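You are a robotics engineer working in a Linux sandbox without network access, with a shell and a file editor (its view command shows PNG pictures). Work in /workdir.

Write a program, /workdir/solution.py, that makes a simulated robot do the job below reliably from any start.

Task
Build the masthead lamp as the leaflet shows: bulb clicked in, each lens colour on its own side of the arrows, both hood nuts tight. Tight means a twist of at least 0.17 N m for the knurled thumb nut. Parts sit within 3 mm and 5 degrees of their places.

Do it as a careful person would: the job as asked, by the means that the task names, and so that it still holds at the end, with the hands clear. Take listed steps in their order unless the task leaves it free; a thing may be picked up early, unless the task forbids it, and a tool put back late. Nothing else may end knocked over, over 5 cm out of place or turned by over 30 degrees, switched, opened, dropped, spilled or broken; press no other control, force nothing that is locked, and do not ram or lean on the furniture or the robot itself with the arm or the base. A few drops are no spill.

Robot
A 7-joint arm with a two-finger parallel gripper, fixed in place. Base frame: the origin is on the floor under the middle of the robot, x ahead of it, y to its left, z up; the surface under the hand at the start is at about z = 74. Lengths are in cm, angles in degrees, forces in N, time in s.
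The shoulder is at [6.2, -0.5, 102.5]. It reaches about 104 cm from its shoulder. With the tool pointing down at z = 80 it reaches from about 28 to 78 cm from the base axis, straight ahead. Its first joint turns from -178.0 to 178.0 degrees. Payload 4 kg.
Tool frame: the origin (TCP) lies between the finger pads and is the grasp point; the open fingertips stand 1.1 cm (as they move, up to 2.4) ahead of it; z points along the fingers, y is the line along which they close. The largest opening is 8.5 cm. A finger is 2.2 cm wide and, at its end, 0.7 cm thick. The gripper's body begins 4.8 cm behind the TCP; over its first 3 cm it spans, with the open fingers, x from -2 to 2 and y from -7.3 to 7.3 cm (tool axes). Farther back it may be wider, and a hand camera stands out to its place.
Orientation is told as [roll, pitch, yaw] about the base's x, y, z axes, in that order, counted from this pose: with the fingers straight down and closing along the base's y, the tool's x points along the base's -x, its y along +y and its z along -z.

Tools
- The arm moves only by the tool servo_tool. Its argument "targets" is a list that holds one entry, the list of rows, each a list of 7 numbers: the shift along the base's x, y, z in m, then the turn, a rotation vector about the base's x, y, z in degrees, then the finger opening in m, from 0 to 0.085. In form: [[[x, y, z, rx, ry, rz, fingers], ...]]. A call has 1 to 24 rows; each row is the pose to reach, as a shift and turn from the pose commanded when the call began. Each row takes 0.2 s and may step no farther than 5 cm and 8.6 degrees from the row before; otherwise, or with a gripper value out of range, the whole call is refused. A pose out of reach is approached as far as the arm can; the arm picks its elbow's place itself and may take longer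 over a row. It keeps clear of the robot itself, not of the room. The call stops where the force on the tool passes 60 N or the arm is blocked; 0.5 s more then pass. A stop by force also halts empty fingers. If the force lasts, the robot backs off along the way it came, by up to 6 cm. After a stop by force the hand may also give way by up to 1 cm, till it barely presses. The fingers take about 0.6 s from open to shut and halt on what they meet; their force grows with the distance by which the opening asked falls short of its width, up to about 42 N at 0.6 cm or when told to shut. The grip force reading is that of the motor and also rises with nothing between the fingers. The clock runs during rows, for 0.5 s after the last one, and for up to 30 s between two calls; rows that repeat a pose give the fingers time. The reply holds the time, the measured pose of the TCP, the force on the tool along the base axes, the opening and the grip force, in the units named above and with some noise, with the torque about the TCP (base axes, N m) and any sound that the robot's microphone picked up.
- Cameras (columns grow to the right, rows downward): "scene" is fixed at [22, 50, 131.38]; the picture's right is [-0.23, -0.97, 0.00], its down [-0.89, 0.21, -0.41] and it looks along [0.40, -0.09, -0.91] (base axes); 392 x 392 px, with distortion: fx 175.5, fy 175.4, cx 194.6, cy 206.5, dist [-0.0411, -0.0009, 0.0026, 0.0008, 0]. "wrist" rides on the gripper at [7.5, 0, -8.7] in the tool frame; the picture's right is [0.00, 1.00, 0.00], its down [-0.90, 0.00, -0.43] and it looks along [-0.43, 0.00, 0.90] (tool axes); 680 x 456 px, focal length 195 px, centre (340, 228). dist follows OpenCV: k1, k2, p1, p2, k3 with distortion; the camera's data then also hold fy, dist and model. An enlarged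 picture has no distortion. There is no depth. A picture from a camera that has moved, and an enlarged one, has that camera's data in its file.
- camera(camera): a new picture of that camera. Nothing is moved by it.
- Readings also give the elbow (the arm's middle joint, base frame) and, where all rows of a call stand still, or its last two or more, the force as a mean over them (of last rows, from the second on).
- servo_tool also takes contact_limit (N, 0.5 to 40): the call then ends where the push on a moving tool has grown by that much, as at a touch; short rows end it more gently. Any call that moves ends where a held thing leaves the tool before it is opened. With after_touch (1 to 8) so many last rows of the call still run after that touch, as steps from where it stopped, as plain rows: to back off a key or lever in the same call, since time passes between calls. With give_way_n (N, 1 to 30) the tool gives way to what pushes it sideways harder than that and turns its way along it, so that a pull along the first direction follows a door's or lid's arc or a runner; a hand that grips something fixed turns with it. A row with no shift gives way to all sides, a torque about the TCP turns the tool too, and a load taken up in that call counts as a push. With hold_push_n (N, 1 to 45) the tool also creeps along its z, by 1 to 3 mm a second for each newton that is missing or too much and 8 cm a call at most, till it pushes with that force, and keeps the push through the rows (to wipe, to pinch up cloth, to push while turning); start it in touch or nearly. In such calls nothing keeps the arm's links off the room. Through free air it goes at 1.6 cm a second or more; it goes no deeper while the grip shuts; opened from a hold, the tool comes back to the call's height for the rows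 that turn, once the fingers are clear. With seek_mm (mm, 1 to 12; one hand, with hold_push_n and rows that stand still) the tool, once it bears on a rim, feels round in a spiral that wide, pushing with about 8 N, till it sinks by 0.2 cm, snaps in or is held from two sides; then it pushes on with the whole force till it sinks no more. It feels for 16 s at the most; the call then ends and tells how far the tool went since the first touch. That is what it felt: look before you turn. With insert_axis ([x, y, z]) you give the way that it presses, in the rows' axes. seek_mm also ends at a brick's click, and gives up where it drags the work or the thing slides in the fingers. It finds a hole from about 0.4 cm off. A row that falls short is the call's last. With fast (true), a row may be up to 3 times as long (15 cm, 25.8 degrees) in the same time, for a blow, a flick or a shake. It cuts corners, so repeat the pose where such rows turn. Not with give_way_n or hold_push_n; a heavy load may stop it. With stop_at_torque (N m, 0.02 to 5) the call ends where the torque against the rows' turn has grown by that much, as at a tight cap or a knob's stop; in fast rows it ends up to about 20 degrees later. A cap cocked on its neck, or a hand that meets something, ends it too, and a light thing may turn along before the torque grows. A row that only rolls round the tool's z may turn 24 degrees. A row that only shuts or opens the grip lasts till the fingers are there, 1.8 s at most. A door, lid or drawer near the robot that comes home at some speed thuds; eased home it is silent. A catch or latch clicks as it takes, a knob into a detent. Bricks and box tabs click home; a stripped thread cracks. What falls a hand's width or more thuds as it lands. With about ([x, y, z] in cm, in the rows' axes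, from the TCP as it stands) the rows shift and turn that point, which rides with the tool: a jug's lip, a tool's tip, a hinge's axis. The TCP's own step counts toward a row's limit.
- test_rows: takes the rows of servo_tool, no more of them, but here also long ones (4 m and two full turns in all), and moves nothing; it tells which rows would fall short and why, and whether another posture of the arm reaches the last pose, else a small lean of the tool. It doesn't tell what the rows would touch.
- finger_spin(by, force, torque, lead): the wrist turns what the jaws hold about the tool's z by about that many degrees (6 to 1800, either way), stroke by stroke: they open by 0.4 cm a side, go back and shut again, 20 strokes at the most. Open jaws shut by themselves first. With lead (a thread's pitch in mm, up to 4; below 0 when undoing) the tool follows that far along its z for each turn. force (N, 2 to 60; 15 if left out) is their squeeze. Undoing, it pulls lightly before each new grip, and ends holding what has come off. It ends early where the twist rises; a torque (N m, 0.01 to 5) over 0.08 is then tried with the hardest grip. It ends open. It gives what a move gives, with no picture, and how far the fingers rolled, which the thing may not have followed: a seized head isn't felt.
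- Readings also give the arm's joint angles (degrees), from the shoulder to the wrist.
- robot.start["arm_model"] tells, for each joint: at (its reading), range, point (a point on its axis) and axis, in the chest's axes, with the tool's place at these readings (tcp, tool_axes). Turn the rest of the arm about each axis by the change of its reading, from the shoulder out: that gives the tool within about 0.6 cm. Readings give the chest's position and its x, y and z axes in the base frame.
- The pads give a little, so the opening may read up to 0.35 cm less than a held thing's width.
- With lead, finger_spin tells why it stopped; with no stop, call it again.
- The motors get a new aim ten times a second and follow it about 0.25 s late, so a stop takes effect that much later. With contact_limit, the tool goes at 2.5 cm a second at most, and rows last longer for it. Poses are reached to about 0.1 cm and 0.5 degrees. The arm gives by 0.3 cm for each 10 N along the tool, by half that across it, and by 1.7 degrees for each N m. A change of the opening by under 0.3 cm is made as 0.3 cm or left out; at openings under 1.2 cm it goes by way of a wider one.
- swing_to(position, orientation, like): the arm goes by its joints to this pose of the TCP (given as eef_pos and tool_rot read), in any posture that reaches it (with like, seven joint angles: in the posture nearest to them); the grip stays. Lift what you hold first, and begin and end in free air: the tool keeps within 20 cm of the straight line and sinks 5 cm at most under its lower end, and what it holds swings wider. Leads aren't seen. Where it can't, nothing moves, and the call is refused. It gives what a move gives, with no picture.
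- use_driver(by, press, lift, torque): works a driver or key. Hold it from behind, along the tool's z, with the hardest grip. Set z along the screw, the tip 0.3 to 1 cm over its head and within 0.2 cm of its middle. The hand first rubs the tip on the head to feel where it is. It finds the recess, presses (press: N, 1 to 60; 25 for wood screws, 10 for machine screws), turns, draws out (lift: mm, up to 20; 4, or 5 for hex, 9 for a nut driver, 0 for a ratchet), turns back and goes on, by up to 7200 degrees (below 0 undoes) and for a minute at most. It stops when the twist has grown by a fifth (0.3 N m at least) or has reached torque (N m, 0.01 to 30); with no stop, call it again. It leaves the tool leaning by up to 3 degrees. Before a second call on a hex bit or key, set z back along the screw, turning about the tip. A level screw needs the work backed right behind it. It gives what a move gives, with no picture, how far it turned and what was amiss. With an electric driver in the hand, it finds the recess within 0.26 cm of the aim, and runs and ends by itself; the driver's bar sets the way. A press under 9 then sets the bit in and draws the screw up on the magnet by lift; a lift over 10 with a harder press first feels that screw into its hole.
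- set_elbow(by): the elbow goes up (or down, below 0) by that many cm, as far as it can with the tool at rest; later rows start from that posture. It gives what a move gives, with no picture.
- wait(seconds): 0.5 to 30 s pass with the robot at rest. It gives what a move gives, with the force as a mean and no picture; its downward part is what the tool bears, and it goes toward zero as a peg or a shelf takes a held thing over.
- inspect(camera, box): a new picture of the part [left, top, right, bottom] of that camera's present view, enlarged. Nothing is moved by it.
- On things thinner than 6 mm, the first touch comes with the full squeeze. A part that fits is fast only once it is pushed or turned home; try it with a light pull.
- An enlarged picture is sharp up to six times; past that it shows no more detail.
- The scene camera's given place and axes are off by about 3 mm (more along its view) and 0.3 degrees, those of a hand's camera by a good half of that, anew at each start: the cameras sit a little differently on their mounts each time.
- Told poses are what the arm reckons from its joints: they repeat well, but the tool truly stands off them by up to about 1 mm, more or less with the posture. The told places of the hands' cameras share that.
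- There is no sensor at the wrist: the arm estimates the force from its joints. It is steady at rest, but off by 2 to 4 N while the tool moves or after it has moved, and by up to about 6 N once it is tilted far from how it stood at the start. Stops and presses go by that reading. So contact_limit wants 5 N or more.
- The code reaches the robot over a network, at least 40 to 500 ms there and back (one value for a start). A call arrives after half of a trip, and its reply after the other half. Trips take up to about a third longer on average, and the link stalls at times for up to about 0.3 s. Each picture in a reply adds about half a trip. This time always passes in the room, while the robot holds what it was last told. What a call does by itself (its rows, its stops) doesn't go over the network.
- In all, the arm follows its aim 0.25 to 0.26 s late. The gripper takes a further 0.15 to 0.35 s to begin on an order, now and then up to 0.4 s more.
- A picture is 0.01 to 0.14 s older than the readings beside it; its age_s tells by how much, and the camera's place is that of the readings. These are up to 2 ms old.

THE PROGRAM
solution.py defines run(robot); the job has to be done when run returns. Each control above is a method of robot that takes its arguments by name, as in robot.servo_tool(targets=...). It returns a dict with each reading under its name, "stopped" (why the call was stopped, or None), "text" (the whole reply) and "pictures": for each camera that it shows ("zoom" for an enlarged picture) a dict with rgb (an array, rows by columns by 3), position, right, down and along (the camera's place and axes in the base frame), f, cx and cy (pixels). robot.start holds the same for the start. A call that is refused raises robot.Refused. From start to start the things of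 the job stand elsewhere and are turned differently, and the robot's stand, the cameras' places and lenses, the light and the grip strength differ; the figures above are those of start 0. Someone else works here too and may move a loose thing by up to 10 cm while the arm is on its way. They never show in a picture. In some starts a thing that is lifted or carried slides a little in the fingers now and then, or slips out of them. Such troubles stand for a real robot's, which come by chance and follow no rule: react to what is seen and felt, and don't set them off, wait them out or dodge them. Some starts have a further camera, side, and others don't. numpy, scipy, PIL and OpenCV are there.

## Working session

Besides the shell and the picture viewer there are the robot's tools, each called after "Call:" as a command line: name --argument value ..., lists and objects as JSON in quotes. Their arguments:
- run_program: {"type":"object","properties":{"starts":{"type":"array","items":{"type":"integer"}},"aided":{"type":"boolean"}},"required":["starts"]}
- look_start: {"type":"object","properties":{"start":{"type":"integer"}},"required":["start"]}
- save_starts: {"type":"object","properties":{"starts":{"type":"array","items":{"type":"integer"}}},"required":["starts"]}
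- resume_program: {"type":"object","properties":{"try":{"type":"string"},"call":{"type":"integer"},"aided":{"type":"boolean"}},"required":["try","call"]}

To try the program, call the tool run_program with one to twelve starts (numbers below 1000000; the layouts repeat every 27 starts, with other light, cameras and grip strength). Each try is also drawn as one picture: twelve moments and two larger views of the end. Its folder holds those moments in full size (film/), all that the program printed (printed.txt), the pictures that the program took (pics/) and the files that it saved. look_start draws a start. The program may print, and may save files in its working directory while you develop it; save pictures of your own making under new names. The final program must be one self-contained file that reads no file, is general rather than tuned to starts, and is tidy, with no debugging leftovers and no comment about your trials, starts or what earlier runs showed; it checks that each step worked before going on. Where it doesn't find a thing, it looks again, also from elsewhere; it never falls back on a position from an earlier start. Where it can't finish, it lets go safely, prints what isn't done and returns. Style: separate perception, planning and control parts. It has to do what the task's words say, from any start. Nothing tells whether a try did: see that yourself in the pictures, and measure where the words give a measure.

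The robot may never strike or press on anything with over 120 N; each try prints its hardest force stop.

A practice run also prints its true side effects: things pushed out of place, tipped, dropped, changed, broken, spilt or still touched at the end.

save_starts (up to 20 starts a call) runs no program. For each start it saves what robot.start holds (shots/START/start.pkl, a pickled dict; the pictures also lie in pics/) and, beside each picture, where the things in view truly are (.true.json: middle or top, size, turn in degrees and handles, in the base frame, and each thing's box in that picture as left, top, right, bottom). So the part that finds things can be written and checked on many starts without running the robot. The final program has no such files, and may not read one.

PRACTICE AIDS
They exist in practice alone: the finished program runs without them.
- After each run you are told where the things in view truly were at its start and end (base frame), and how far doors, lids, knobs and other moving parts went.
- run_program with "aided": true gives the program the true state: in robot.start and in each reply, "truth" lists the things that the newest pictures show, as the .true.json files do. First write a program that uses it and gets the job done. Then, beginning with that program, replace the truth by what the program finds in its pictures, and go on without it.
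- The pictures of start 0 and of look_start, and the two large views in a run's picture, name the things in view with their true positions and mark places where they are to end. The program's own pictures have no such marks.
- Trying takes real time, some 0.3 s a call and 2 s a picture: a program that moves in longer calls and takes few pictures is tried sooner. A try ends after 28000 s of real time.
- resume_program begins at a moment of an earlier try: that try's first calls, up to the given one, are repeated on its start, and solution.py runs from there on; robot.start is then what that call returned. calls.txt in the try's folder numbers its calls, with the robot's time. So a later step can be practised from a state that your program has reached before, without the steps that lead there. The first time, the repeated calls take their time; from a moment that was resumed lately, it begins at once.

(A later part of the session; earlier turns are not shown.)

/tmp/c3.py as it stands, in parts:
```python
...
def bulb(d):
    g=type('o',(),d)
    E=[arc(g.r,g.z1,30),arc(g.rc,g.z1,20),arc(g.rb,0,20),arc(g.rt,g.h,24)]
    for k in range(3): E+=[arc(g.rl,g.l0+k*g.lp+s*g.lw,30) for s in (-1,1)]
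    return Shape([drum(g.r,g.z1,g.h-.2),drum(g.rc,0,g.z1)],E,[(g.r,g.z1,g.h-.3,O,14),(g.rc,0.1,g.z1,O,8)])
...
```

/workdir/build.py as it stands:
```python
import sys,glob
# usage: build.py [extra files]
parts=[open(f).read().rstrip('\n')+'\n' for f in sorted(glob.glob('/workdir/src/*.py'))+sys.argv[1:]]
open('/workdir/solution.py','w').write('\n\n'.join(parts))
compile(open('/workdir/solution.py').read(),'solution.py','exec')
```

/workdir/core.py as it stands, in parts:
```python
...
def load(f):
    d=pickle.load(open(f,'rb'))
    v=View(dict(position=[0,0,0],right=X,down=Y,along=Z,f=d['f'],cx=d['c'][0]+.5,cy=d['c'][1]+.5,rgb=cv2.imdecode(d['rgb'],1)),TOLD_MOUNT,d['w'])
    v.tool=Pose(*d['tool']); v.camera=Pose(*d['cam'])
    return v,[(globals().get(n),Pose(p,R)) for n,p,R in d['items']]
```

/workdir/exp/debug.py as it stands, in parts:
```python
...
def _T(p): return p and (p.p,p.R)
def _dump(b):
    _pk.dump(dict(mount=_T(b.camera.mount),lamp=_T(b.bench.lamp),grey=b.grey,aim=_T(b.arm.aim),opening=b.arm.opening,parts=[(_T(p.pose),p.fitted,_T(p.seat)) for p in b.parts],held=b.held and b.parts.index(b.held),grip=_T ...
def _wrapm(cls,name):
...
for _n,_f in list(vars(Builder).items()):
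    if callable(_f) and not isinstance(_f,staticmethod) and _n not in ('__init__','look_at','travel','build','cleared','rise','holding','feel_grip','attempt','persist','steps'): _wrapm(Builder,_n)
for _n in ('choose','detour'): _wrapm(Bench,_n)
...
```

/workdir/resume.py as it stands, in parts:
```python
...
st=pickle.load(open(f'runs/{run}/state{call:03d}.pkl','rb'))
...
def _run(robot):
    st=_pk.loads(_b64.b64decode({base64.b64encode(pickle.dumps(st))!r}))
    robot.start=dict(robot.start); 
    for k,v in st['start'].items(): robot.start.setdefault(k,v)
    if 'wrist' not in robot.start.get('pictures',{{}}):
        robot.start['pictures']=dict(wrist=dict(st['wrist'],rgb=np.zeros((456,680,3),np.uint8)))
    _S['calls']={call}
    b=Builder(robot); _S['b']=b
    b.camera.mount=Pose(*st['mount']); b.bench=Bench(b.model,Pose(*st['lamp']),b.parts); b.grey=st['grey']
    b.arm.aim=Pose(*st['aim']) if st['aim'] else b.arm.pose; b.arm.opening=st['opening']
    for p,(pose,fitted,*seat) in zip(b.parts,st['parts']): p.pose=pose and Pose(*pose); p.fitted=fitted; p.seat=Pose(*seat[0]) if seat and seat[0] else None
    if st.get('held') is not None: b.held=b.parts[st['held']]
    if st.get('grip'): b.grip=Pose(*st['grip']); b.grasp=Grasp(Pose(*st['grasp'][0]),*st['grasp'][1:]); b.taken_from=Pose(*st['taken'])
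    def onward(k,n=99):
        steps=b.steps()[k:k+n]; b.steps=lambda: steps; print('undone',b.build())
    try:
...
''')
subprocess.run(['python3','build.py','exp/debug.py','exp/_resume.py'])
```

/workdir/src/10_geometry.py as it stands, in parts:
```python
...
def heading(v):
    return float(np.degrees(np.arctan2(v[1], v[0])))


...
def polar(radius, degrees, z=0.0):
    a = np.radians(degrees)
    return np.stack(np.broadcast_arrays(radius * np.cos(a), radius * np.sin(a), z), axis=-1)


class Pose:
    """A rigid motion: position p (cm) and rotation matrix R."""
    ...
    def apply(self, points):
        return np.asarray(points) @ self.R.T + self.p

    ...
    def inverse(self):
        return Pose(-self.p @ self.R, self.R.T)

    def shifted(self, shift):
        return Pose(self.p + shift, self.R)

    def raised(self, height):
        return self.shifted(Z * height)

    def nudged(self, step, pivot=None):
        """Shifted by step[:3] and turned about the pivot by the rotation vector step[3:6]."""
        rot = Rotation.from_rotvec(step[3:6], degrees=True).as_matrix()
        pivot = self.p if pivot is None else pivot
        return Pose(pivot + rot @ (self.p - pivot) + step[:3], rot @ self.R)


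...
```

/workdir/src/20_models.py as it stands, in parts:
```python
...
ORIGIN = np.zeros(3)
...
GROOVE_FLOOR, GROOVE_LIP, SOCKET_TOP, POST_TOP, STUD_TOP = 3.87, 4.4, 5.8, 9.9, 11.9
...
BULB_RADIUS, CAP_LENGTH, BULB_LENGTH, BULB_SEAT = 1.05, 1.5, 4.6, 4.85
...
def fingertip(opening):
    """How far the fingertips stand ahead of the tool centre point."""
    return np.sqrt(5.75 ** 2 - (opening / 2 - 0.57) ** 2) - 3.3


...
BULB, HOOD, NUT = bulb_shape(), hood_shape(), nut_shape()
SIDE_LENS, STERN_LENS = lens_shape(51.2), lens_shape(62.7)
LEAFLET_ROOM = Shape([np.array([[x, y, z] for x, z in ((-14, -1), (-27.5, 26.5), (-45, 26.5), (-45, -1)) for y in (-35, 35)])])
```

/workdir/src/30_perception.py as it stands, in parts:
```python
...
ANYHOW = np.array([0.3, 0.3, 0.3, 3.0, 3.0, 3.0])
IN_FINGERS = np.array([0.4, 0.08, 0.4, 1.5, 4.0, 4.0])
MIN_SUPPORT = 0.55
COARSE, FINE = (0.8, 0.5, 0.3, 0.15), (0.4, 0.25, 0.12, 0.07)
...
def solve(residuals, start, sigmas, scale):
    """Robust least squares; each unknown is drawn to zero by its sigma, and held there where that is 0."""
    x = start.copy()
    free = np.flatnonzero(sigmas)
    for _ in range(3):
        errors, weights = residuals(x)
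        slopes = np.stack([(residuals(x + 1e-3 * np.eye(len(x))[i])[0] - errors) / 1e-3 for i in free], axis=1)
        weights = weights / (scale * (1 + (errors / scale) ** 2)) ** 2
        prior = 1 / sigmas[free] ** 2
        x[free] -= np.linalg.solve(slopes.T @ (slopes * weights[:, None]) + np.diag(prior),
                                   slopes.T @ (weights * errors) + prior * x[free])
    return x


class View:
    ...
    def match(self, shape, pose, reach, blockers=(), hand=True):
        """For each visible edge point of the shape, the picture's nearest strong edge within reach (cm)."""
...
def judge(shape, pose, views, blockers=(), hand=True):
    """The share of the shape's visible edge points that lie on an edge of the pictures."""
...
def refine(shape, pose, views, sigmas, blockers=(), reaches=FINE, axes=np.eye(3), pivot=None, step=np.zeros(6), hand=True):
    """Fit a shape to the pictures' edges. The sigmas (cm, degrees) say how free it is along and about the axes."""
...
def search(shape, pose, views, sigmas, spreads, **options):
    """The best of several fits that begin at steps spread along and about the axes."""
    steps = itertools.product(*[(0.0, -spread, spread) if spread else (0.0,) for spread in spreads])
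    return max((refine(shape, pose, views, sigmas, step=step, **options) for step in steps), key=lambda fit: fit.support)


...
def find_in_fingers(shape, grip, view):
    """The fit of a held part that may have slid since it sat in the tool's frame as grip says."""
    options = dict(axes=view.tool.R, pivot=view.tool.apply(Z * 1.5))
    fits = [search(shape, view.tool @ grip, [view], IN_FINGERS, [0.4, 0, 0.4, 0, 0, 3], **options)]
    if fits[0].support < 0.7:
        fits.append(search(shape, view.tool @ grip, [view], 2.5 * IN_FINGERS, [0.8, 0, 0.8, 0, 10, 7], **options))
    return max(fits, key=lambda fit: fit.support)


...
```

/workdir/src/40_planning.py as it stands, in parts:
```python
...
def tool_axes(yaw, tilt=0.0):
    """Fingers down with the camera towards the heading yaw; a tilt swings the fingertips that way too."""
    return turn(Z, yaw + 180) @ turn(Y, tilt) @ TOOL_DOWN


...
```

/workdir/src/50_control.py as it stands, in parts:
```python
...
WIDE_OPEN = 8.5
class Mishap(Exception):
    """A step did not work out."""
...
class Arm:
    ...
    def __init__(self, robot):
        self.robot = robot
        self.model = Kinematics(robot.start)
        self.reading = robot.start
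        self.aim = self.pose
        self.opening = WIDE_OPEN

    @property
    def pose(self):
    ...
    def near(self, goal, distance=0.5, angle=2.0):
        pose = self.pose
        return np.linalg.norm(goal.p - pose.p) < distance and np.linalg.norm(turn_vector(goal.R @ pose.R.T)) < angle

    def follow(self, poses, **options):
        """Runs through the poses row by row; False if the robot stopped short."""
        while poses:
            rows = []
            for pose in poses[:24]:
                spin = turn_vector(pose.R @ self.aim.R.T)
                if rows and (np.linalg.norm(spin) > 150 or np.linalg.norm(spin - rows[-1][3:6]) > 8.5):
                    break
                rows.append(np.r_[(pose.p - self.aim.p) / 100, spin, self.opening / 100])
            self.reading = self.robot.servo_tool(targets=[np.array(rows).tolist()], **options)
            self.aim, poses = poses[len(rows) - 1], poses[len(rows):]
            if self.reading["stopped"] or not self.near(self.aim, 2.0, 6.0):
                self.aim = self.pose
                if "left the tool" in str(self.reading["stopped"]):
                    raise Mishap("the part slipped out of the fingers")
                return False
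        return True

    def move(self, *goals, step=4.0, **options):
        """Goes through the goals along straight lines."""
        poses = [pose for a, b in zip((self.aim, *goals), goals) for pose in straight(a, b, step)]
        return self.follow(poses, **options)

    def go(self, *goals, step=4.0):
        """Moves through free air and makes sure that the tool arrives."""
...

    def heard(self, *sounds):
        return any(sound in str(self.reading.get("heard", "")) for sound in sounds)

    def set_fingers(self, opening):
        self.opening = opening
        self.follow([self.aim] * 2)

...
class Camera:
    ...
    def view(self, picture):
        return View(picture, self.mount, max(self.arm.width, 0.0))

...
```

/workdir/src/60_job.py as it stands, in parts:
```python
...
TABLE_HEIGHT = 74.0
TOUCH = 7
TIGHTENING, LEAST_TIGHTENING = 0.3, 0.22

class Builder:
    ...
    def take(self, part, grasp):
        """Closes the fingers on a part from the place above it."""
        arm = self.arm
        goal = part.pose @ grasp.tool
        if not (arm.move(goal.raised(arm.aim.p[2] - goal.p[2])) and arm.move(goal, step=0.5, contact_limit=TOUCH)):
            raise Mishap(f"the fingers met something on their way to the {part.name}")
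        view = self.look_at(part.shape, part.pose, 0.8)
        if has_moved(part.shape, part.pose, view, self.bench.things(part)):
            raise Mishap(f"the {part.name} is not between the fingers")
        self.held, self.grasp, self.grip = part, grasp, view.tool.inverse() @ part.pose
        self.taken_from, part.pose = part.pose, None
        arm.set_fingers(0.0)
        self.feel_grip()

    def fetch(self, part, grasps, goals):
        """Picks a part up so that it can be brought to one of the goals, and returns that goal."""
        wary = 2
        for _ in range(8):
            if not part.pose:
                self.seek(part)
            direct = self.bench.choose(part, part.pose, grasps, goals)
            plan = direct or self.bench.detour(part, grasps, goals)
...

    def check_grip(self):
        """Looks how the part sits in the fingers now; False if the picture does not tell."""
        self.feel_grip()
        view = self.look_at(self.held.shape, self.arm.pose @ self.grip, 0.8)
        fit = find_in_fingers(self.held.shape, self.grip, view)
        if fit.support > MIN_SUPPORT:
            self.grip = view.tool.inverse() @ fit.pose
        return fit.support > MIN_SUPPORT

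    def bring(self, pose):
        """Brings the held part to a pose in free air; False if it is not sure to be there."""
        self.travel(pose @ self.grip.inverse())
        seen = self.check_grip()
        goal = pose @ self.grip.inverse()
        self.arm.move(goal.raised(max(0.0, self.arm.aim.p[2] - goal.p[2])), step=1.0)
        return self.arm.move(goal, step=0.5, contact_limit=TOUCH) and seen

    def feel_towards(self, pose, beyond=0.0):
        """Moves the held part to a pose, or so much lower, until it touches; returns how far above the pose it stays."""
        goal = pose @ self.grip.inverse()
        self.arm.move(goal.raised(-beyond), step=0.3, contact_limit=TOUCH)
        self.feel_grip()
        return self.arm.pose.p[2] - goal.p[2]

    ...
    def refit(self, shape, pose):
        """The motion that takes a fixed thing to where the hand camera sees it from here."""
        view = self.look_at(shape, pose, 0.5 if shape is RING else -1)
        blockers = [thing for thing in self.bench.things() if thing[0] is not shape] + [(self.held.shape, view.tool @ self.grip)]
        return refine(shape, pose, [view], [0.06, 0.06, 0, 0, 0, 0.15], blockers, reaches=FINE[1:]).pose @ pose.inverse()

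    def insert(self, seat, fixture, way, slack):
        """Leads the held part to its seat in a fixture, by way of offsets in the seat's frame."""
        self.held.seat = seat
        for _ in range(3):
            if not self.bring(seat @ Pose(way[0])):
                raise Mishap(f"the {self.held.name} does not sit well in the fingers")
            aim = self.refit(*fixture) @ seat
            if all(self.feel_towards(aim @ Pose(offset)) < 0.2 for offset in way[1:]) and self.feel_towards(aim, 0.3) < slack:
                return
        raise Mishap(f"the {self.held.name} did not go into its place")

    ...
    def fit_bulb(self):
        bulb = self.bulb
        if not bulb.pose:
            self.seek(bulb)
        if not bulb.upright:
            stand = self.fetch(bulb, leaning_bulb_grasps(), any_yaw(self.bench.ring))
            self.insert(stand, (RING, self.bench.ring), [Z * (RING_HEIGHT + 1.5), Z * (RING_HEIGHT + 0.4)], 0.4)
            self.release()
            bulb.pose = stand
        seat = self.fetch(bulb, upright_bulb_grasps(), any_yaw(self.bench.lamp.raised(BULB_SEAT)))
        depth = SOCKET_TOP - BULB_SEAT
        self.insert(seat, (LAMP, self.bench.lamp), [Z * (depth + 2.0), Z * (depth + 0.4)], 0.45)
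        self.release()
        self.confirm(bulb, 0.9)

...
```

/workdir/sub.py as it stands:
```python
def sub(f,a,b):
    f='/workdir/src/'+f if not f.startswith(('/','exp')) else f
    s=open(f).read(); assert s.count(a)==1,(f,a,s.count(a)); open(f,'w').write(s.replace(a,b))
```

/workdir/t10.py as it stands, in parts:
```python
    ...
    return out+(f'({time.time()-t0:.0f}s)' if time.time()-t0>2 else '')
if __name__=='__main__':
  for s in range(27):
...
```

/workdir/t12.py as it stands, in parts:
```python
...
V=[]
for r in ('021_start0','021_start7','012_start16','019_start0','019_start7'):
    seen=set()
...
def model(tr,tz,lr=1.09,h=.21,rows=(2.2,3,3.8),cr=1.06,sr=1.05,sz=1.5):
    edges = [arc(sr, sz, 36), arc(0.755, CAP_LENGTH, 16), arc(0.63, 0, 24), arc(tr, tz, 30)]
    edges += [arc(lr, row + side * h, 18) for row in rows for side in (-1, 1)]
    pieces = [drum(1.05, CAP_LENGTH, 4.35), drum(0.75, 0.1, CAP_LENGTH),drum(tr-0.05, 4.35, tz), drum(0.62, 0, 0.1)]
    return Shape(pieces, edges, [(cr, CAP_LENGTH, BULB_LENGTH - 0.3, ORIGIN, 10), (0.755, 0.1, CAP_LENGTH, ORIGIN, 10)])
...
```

```bash
cd /workdir && cat > t13.py <<'EOF'
from core import *
import re
def cases(runs):
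    for run in runs:
        L=open(f'runs/{run}/log.txt').read().split('\n')
        files=sorted(glob.glob(f'runs/{run}/o*_find_in_fingers.pkl'))
        recs=[]; mode=None
        for l in L:
            m=re.match(r'\[(\d+) \d+s\] +(\w+)',l)
            if not m: continue
            if m[2]=='check_grip': mode=0
            elif m[2]=='search' and mode is not None:
                v=[np.array(x.split(),float) for x in re.findall(r'\[([^\]]+)\]',l)[1:]]
                recs.append((int(m[1]),mode,v[0],v[1])); mode+=1
            else: mode=None
        assert len(recs)==len(files),(run,len(recs),len(files))
        for (call,k,d,r),f in zip(recs,files):
            if k: continue
            v,[(shape,pose)]=load(f)
            mid=pose.apply(shape.middle)
            prior=pose.nudged(np.r_[-(v.tool.R@d),-(v.tool.R@r)],mid)
            yield run,call,f,v,shape,prior,pose,d,r
if __name__=='__main__':
    names={id(globals()[k]):k for k in ('BULB','NUT','HOOD','SIDE_LENS','STERN_LENS')}
    out=[]
    for run,call,f,v,shape,prior,pose,d,r in cases(['021_start0','021_start7']+[f'022_start{s}' for s in (16,19,22,26,3,6)]):
        opt=dict(axes=v.tool.R,pivot=v.tool.apply(Z*1.5))
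        free=judge(shape,pose,[v])
        tight=refine(shape,prior,[v],[0.015,0.03,0.015,0.2,0.2,0.4],reaches=FINE[1:],**opt)
        dt=(tight.pose.apply(shape.middle)-prior.apply(shape.middle))@v.tool.R
        out.append((names[id(shape)],f"{run[4:]:8s}{call:4d} prior {judge(shape,prior,[v]).support:.2f} tight {tight.support:.2f} {dt} free {free.support:.2f} {d} {r}"))
    for n,l in sorted(out,key=lambda x:x[0]): print(n[:5],re.sub(' +',' ',l))
EOF
python3 t13.py
```

```text
BULB start0 33 prior 0.80 tight 0.82 [ 0.01 -0.01 0. ] free 0.79 [-0.01 -0.01 0.06] [0.03 0.13 0.13]
BULB start0 51 prior 0.58 tight 0.63 [ 0.01 -0.01 0.01] free 0.76 [ 0.09 -0.06 0.01] [ 0.09 0.38 -0.22]
BULB start0 70 prior 0.48 tight 0.50 [-0. -0.01 -0. ] free 0.77 [-0.01 0.04 0.27] [ 0.46 -0.96 -0.04]
BULB start0 89 prior 0.59 tight 0.62 [-0.01 0. -0. ] free 0.77 [-0.13 0. 0.65] [ 0.38 1.25 -0.03]
BULB start0 108 prior 0.52 tight 0.57 [ 0.02 -0.01 0.01] free 0.76 [-0.03 0.04 0.23] [ 0.61 -1.29 0.11]
BULB start7 35 prior 0.79 tight 0.91 [-0. -0.03 0.01] free 0.92 [-0.06 -0.03 0.09] [-0.04 -0.01 -0.69]
BULB start7 51 prior 0.87 tight 0.87 [ 0. 0.01 -0. ] free 0.88 [ 0.01 0. -0.02] [-0.03 -0.27 0.52]
BULB start7 69 prior 0.50 tight 0.51 [-0. 0.01 -0. ] free 0.77 [ 0.11 -0. 0.02] [ 0.06 0.65 -0.01]
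BULB start7 88 prior 0.51 tight 0.52 [ 0.01 -0.01 0. ] free 0.76 [-0.06 0.06 0.32] [-0.62 -0.3 0.07]
BULB start7 107 prior 0.51 tight 0.51 [-0.01 0. -0. ] free 0.75 [-0.08 -0. 0.37] [ 0.53 -0.34 -0.03]
BULB start16 34 prior 0.66 tight 0.78 [-0.03 0.01 -0.02] free 0.80 [-0.09 0.01 0.03] [-0. -0.19 -0.2 ]
BULB start16 52 prior 0.79 tight 0.87 [0.02 0.01 0.01] free 0.87 [-0.01 0.01 0.1 ] [-0.02 0.99 -0.11]
BULB start16 69 prior 0.75 tight 0.76 [0.01 0.01 0.01] free 0.84 [-0.08 0.01 0.17] [-0.3 1.66 0.01]
BULB start19 33 prior 0.66 tight 0.87 [ 0. -0.07 0.01] free 0.88 [-0.05 -0.07 0.1 ] [ 0.12 -0.38 -0.12]
BULB start19 49 prior 0.84 tight 0.86 [ 0.01 0.01 -0. ] free 0.89 [ 0.05 0.01 -0.08] [-0.05 -0.63 -0.25]
BULB start19 67 prior 0.75 tight 0.80 [-0.01 -0.03 -0. ] free 0.86 [-0.05 -0.06 0.06] [-0.41 1.05 -0.09]
BULB start22 33 prior 0.76 tight 0.86 [0.01 0.02 0.02] free 0.88 [-0.02 0.02 0.09] [0. 0.13 0.35]
BULB start22 50 prior 0.73 tight 0.81 [-0.02 -0.01 -0.01] free 0.85 [ 0.02 -0.01 -0.1 ] [ 0.02 -0.4 0.19]
BULB start22 58 prior 0.82 tight 0.83 [0. 0. 0.] free 0.84 [ 0.01 -0. -0.01] [-0.03 0.3 0.25]
BULB start22 66 prior 0.80 tight 0.81 [ 0. -0. 0.] free 0.82 [-0. 0. 0.01] [-0.01 -0.06 -0.1 ]
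BULB start22 76 prior 0.89 tight 0.89 [ 0. -0.01 0.01] free 0.89 [-0.01 -0.01 0.03] [0.01 0.12 0.1 ]
BULB start22 93 prior 0.75 tight 0.81 [ 0.02 -0.02 0. ] free 0.87 [ 0.11 -0.02 -0.16] [ 0.14 -0.43 -0.52]
BULB start22 101 prior 0.89 tight 0.90 [-0. 0. -0.] free 0.90 [ 0. 0. -0.01] [-0.03 0.02 0.28]
BULB start22 109 prior 0.88 tight 0.87 [-0. 0. -0.] free 0.88 [-0. 0. 0.] [-0.02 0.09 0.11]
BULB start22 127 prior 0.80 tight 0.81 [ 0. -0. 0.] free 0.84 [-0.08 0. 0.15] [ 0.94 1.56 -0.09]
BULB start26 37 prior 0.75 tight 0.82 [ 0.01 -0.03 -0. ] free 0.84 [ 0.04 -0.03 -0.07] [ 0.11 -0.32 -0.07]
BULB start26 55 prior 0.79 tight 0.81 [ 0.01 -0.01 0.01] free 0.83 [-0.04 -0.02 0.1 ] [ 0.15 0.65 -0.01]
BULB start3 34 prior 0.90 tight 0.90 [-0. -0. -0.] free 0.92 [ 0. 0. -0.02] [ 0. -0.64 -0.11]
BULB start3 51 prior 0.81 tight 0.81 [-0. 0. 0.] free 0.84 [-0.09 -0. 0.14] [-0.56 0.83 -0. ]
BULB start6 33 prior 0.66 tight 0.88 [-0.01 -0.06 -0. ] free 0.90 [-0.08 -0.05 0.07] [-0.82 -0.05 0.01]
BULB start6 50 prior 0.79 tight 0.85 [-0.01 0.03 -0.01] free 0.87 [ 0.01 0.04 -0.06] [-0.09 -0.48 -0.55]
BULB start6 67 prior 0.76 tight 0.77 [ 0.01 -0.04 0.01] free 0.79 [ 0.33 -0.04 -0.52] [ 0.52 -8.26 0.16]
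BULB start6 75 prior 0.78 tight 0.79 [ 0. -0.01 0. ] free 0.80 [ 0.06 -0.01 -0.09] [-0.34 -1.01 -0.49]
BULB start6 83 prior 0.80 tight 0.81 [-0. 0. -0.] free 0.81 [ 0. -0. -0.01] [0.17 0.05 0.17]
BULB start6 92 prior 0.78 tight 0.79 [-0. -0. -0.] free 0.80 [-0.01 -0.01 0. ] [ 0.31 -0.09 0.2 ]
BULB start6 107 prior 0.74 tight 0.78 [-0.01 -0.02 -0. ] free 0.79 [-0.06 -0.03 0.05] [ 0.03 -0.29 -0.05]
HOOD start0 194 prior 0.72 tight 0.77 [-0.01 0.02 0.03] free 0.81 [-0.04 0.02 0.1 ] [-0.1 -0.09 -0.04]
HOOD start7 198 prior 0.36 tight 0.38 [0.01 0.01 0.01] free 0.77 [0.01 0.05 0.53] [-0.13 -0.02 0.15]
HOOD start16 181 prior 0.42 tight 0.75 [ 0.03 -0.1 0.03] free 0.82 [ 0.05 -0.12 0.05] [ 0.06 -0.3 -0.04]
HOOD start19 159 prior 0.71 tight 0.75 [ 0.01 -0.02 0.02] free 0.75 [-0.01 -0.01 0.05] [ 0.04 -0.18 -0.08]
HOOD start22 216 prior 0.58 tight 0.81 [ 0. -0.07 0.03] free 0.82 [-0.01 -0.07 0.06] [ 0.13 0.07 -0.02]
HOOD start26 142 prior 0.70 tight 0.73 [0.01 0. 0.01] free 0.74 [0.03 0. 0. ] [ 0.15 -0.15 0.19]
HOOD start6 196 prior 0.59 tight 0.82 [-0.02 -0.07 -0.01] free 0.83 [-0.02 -0.07 -0.01] [ 0.25 -0.1 0.52]
NUT start0 213 prior 0.28 tight 0.31 [0.01 0. 0.01] free 0.74 [ 0.11 -0.02 0.12] [-0.29 0.21 0.01]
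NUT start0 242 prior 0.31 tight 0.32 [0. 0. 0.] free 0.73 [ 0.08 -0.03 0.2 ] [-0.2 0.28 -0.03]
NUT start7 216 prior 0.69 tight 0.71 [-0. -0.02 -0. ] free 0.72 [-0.08 -0.02 0.1 ] [-0.38 -0.39 0.03]
NUT start7 246 prior 0.73 tight 0.75 [ 0. -0.01 0. ] free 0.76 [ 0.03 -0.01 -0.04] [ 0.09 -0.54 -0.01]
NUT start16 199 prior 0.66 tight 0.71 [-0.02 0.02 -0.01] free 0.75 [-0.16 0.01 0.13] [-0.1 -0.97 0.01]
NUT start16 229 prior 0.77 tight 0.77 [0.01 0.01 0.01] free 0.78 [-0.08 0.01 0.1 ] [-0.17 -1.25 0.03]
NUT start19 177 prior 0.65 tight 0.73 [0.02 0.01 0.01] free 0.76 [-0.06 0.03 0.14] [-0.39 -0.62 0.01]
NUT start19 206 prior 0.77 tight 0.80 [ 0. -0.01 0. ] free 0.80 [ 0.04 -0.02 -0.05] [ 0.15 -0.92 0.22]
NUT start19 220 prior 0.64 tight 0.74 [0.03 0.01 0.02] free 0.77 [0.02 0.02 0.05] [-0.24 -0.67 0.02]
NUT start22 252 prior 0.69 tight 0.74 [0. 0.03 0. ] free 0.77 [-0.07 0.05 0.08] [-0.04 -0.95 0.03]
NUT start22 281 prior 0.78 tight 0.77 [0. 0.01 0. ] free 0.79 [-0.09 0.01 0.1 ] [ 0.16 -1.54 0.02]
NUT start26 178 prior 0.58 tight 0.61 [0. 0.02 0. ] free 0.73 [-0.14 0.09 0.15] [ 0.15 -1.43 -0.07]
NUT start26 207 prior 0.81 tight 0.82 [0. 0.01 0. ] free 0.83 [ 0. 0.01 -0.01] [-0.06 -0.96 0.01]
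NUT start26 221 prior 0.70 tight 0.75 [ 0.01 -0.03 0.01] free 0.75 [ 0.02 -0.04 -0.01] [-0.09 -0.41 0.03]
NUT start6 213 prior 0.53 tight 0.58 [-0.01 0. -0.01] free 0.74 [-0.1 0.06 0.02] [ 0.55 -0.35 0.14]
NUT start6 250 prior 0.69 tight 0.82 [-0.02 0.05 -0.01] free 0.87 [ 0.03 0.07 -0.08] [ 0.02 1.18 -0.77]
NUT start6 265 prior 0.62 tight 0.77 [-0.03 0. -0.02] free 0.82 [-0.15 0.01 0.09] [-0.48 -0.83 0.02]
NUT start6 273 prior 0.78 tight 0.79 [-0. -0. -0.] free 0.83 [ 0.02 -0. -0.08] [-0.07 -1.18 0. ]
SIDE_ start0 136 prior 0.30 tight 0.36 [0. 0.03 0. ] free 0.82 [0.06 0.02 0.01] [ 0.1 -4.72 -3.31]
SIDE_ start0 156 prior 0.51 tight 0.53 [ 0. -0.02 0. ] free 0.86 [ 0.04 -0.04 0.49] [ 0.02 -0.04 -0.35]
SIDE_ start7 139 prior 0.51 tight 0.81 [0.01 0.03 0.01] free 0.83 [-0.04 0.03 0.12] [-0.24 -0.48 0.25]
SIDE_ start7 158 prior 0.41 tight 0.84 [ 0.01 -0.07 0. ] free 0.86 [ 0.02 -0.09 0.03] [0.34 0.07 0.22]
SIDE_ start16 100 prior 0.49 tight 0.49 [-0. -0. -0.] free 0.84 [0.03 0.01 0.53] [-0.02 0.14 -0.16]
SIDE_ start16 120 prior 0.60 tight 0.80 [ 0.01 -0.03 0.01] free 0.87 [ 0.01 -0.04 0.06] [-0.15 -0.39 0.23]
SIDE_ start19 102 prior 0.54 tight 0.85 [0.02 0.03 0.01] free 0.87 [0.01 0.04 0.07] [-0.24 0.07 0.46]
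SIDE_ start19 121 prior 0.80 tight 0.86 [-0.01 -0.01 -0. ] free 0.87 [-0.03 -0.01 0.03] [-0.26 0.05 0.04]
SIDE_ start22 159 prior 0.60 tight 0.78 [-0.01 -0.01 -0.01] free 0.85 [-0.02 -0. 0.03] [ 0.63 0.25 -1.26]
SIDE_ start22 179 prior 0.78 tight 0.85 [-0. -0. -0.] free 0.87 [-0.01 -0.02 0.04] [0.33 0.1 0.94]
SIDE_ start26 86 prior 0.73 tight 0.84 [ 0.01 -0.01 0.01] free 0.86 [ 0.01 -0.01 0.03] [ 0.09 -0.27 -0.1 ]
SIDE_ start26 105 prior 0.75 tight 0.88 [0.02 0. 0.01] free 0.88 [0.01 0. 0.04] [ 0.14 -0.05 -0.57]
SIDE_ start6 137 prior 0.75 tight 0.81 [-0.01 0.03 -0.01] free 0.83 [-0.01 0.05 -0.03] [-0.26 -0.27 -0.89]
SIDE_ start6 156 prior 0.69 tight 0.82 [ 0.03 -0. 0.01] free 0.87 [ 0.06 -0.02 0.03] [ 0.13 -0.07 0.31]
STERN start0 176 prior 0.38 tight 0.80 [ 0.02 -0.06 0. ] free 0.86 [ 0.06 -0.05 -0.01] [-0.43 0.38 -0.18]
STERN start7 178 prior 0.31 tight 0.85 [ 0.01 -0.06 0. ] free 0.86 [ 0.01 -0.06 0.04] [-0.13 0.26 -0.42]
STERN start16 139 prior 0.63 tight 0.86 [ 0.01 -0.02 0. ] free 0.87 [ 0.01 -0.01 0.01] [-0.24 0.23 -0.67]
STERN start19 141 prior 0.81 tight 0.83 [-0. 0.01 -0. ] free 0.84 [-0.01 0.01 0.02] [-0.14 0.24 0.01]
STERN start22 198 prior 0.71 tight 0.85 [-0.01 -0.04 -0. ] free 0.86 [-0.01 -0.04 0.02] [-0.07 0.42 0.3 ]
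STERN start26 124 prior 0.23 tight 0.23 [-0. 0.02 0. ] free 0.84 [ 0.04 0.13 -0.02] [0.85 0.05 1.08]
STERN start6 178 prior 0.67 tight 0.82 [-0.01 -0.02 -0.01] free 0.84 [-0.01 -0.03 0.01] [-0.05 0.47 0.89]
```

```bash
cd /workdir && cat > /tmp/e.py <<'EOF'
from sub import sub
sub('30_perception.py','''IN_FINGERS = np.array([0.4, 0.08, 0.4, 1.5, 4.0, 4.0])''','''HELD_FAST = np.array([0.022, 0.06, 0.022, 0.3, 0.4, 0.8])
SLIDING = np.array([0.4, 0.08, 0.4, 1.5, 4.0, 4.0])''')
sub('30_perception.py','''    fits = [search(shape, view.tool @ grip, [view], IN_FINGERS, [0.4, 0, 0.4, 0, 0, 3], **options)]
    if fits[0].support < 0.7:
        fits.append(search(shape, view.tool @ grip, [view], 2.5 * IN_FINGERS, [0.8, 0, 0.8, 0, 10, 7], **options))
    return max(fits, key=lambda fit: fit.support)''','''    fast = refine(shape, view.tool @ grip, [view], HELD_FAST, reaches=FINE[1:], **options)
    slid = search(shape, view.tool @ grip, [view], SLIDING, [0.4, 0, 0.4, 0, 0, 3], **options)
    if max(fast.support, slid.support) < 0.7:
        far = search(shape, view.tool @ grip, [view], 2.5 * SLIDING, [0.8, 0, 0.8, 0, 10, 7], **options)
        slid = far if far.support > slid.support + 0.03 else slid
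    return slid if slid.support > fast.support + 0.09 else fast''')
sub('50_control.py','''        self.reading = robot.start
        self.aim = self.pose
        self.opening = WIDE_OPEN
''','''        self.reading = robot.start
        self.aim = self.pose
        self.opening = WIDE_OPEN
        self.clicks = 0
''')
sub('50_control.py','''    def follow(self, poses, **options):
        """Runs through the poses row by row; False if the robot stopped short."""''','''    def follow(self, poses, give=2.0, **options):
        """Runs through the poses row by row; False if the robot stopped short or gave by more than so much."""''')
sub('50_control.py','''            self.aim, poses = poses[len(rows) - 1], poses[len(rows):]
            if self.reading["stopped"] or not self.near(self.aim, 2.0, 6.0):''','''            self.aim, poses = poses[len(rows) - 1], poses[len(rows):]
            self.clicks += any(sound in str(self.reading.get("heard")) for sound in ("snap", "click"))
            if self.reading["stopped"] or not self.near(self.aim, give, 6.0):''')
sub('50_control.py','''    def heard(self, *sounds):
        return any(sound in str(self.reading.get("heard", "")) for sound in sounds)
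''','''    def press(self, point, most):
        """Presses down on a point harder and harder, easing any sideways push, until it clicks or takes that force."""
        for _ in range(30):
            force = np.array(self.reading["ft_force"])
            if self.clicks or force[2] > most or self.pose.p[2] < point[2] - 0.8:
                return
            sideways = (0.015 * force + 0.5 * (point - self.pose.p)) * [1, 1, 0]
            if not self.follow([self.aim.shifted(sideways - 0.2 * Z)], give=np.inf):
                return
''')
sub('60_job.py','''        arm.set_fingers(0.0)
        top = Pose(bulb.pose.p + Z * (BULB_LENGTH + fingertip(0.0)), tool_axes(heading(arm.aim.R[:, 0])))
        arm.go(top.raised(1.0), step=1.0)
        arm.move(top.raised(-0.5), step=0.25, contact_limit=TOUCH)
        clicked = arm.heard("snap", "click")
        while not clicked and arm.reading["ft_force"][2] < 51 and arm.pose.p[2] > top.p[2] - 0.8 and arm.move(arm.aim.raised(-0.2)):
            clicked = arm.heard("snap", "click")
        arm.move(top.raised(3.0), step=1.0)
        if not clicked:
            raise Mishap("the bulb did not click in")''','''        arm.set_fingers(0.0)
        top = Pose(bulb.pose.p + Z * (BULB_LENGTH + fingertip(0.0)), tool_axes(heading(arm.aim.R[:, 0])))
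        arm.go(top.raised(1.0), step=1.0)
        arm.move(top.raised(-0.5), step=0.25, contact_limit=TOUCH)
        arm.press(top.p, HARDEST_PRESS)
        arm.move(top, top.raised(3.0), step=0.7)
        if not arm.clicks:
            raise Mishap("the bulb did not click in")''')
sub('60_job.py','''TOUCH = 7
''','''TOUCH, HARDEST_PRESS = 7, 54
''')
sub('60_job.py','''        depth = SOCKET_TOP - BULB_SEAT
''','''        depth, self.arm.clicks = SOCKET_TOP - BULB_SEAT, 0
''')
sub('60_job.py','''[0.06, 0.06, 0, 0, 0, 0.15], blockers''','''[0.05, 0.05, 0.04, 0, 0, 0.15], blockers''')
sub('60_job.py','''        for _ in range(3):
            if not self.bring(seat @ Pose(way[0])):
                raise Mishap(f"the {self.held.name} does not sit well in the fingers")
            aim = self.refit(*fixture) @ seat
            if all(self.feel_towards(aim @ Pose(offset)) < 0.2 for offset in way[1:]) and self.feel_towards(aim, 0.3) < slack:
                return
''','''        for radius, bearings in ((0, ()), (0.16, (0, 180, 60, 240, 120, 300)), (0.3, range(0, 360, 45))):
            if not self.bring(seat @ Pose(way[0])):
                raise Mishap(f"the {self.held.name} does not sit well in the fingers")
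            aim = self.refit(*fixture) @ seat
            if all(self.feel_towards(aim @ Pose(offset)) < 0.2 for offset in way[1:]):
                for shift in [ORIGIN, *polar(radius, heading(self.arm.aim.R[:, 0]) + np.array(bearings))]:
                    if self.try_seat(aim.shifted(shift), way[-1][2], slack):
                        return
''')
sub('60_job.py','''    def insert(self, seat, fixture, way, slack):
        """Leads the held part to its seat in a fixture, by way of offsets in the seat's frame."""''','''    def try_seat(self, seat, height, slack):
        """Lowers the held part from a height into a seat; where it is held up by more than the slack, lifts it again."""
        self.feel_towards(seat.raised(height))
        if self.feel_towards(seat, 0.3) < slack:
            return True
        self.arm.move(seat.raised(height) @ self.grip.inverse(), step=0.5)
        return False

    def insert(self, seat, fixture, way, slack):
        """Leads the held part to its seat in a fixture by way of offsets in the seat's frame, and feels about if it must."""''')
EOF
python3 - <<'EOF'
import sys; sys.path.insert(0,'/workdir')
exec(open('/tmp/e.py').read())
EOF
sed -i 's/for offset in way\[1:\]):/for offset in way[1:-1]):/' src/60_job.py && grep -n "way\[" src/60_job.py
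```

```text
238:            if not self.bring(seat @ Pose(way[0])):
241:            if all(self.feel_towards(aim @ Pose(offset)) < 0.2 for offset in way[1:-1]):
243:                    if self.try_seat(aim.shifted(shift), way[-1][2], slack):
```

```bash
cd /workdir && python3 - <<'EOF'
from sub import sub
sub('60_job.py','''        self.feel_towards(seat.raised(height))
        if self.feel_towards(seat, 0.3) < slack:''','''        if self.feel_towards(seat.raised(height)) < 0.2 and self.feel_towards(seat, 0.3) < slack:''')
sub('exp/debug.py','''    _pk.dump(dict(mount=''','''    _pk.dump(dict(model=vars(b.model)|dict(tool=_T(b.model.tool)),mount=''')
sub('exp/debug.py',''''attempt','persist','steps')''',''''attempt','persist','steps','try_seat')''')
sub('/workdir/resume.py','''    b.camera.mount=Pose''','''    if 'model' in st: vars(b.model).update(st['model'],tool=Pose(*st['model']['tool']))
    b.camera.mount=Pose''')
EOF
python3 build.py exp/debug.py
```

```text
(no output)
```

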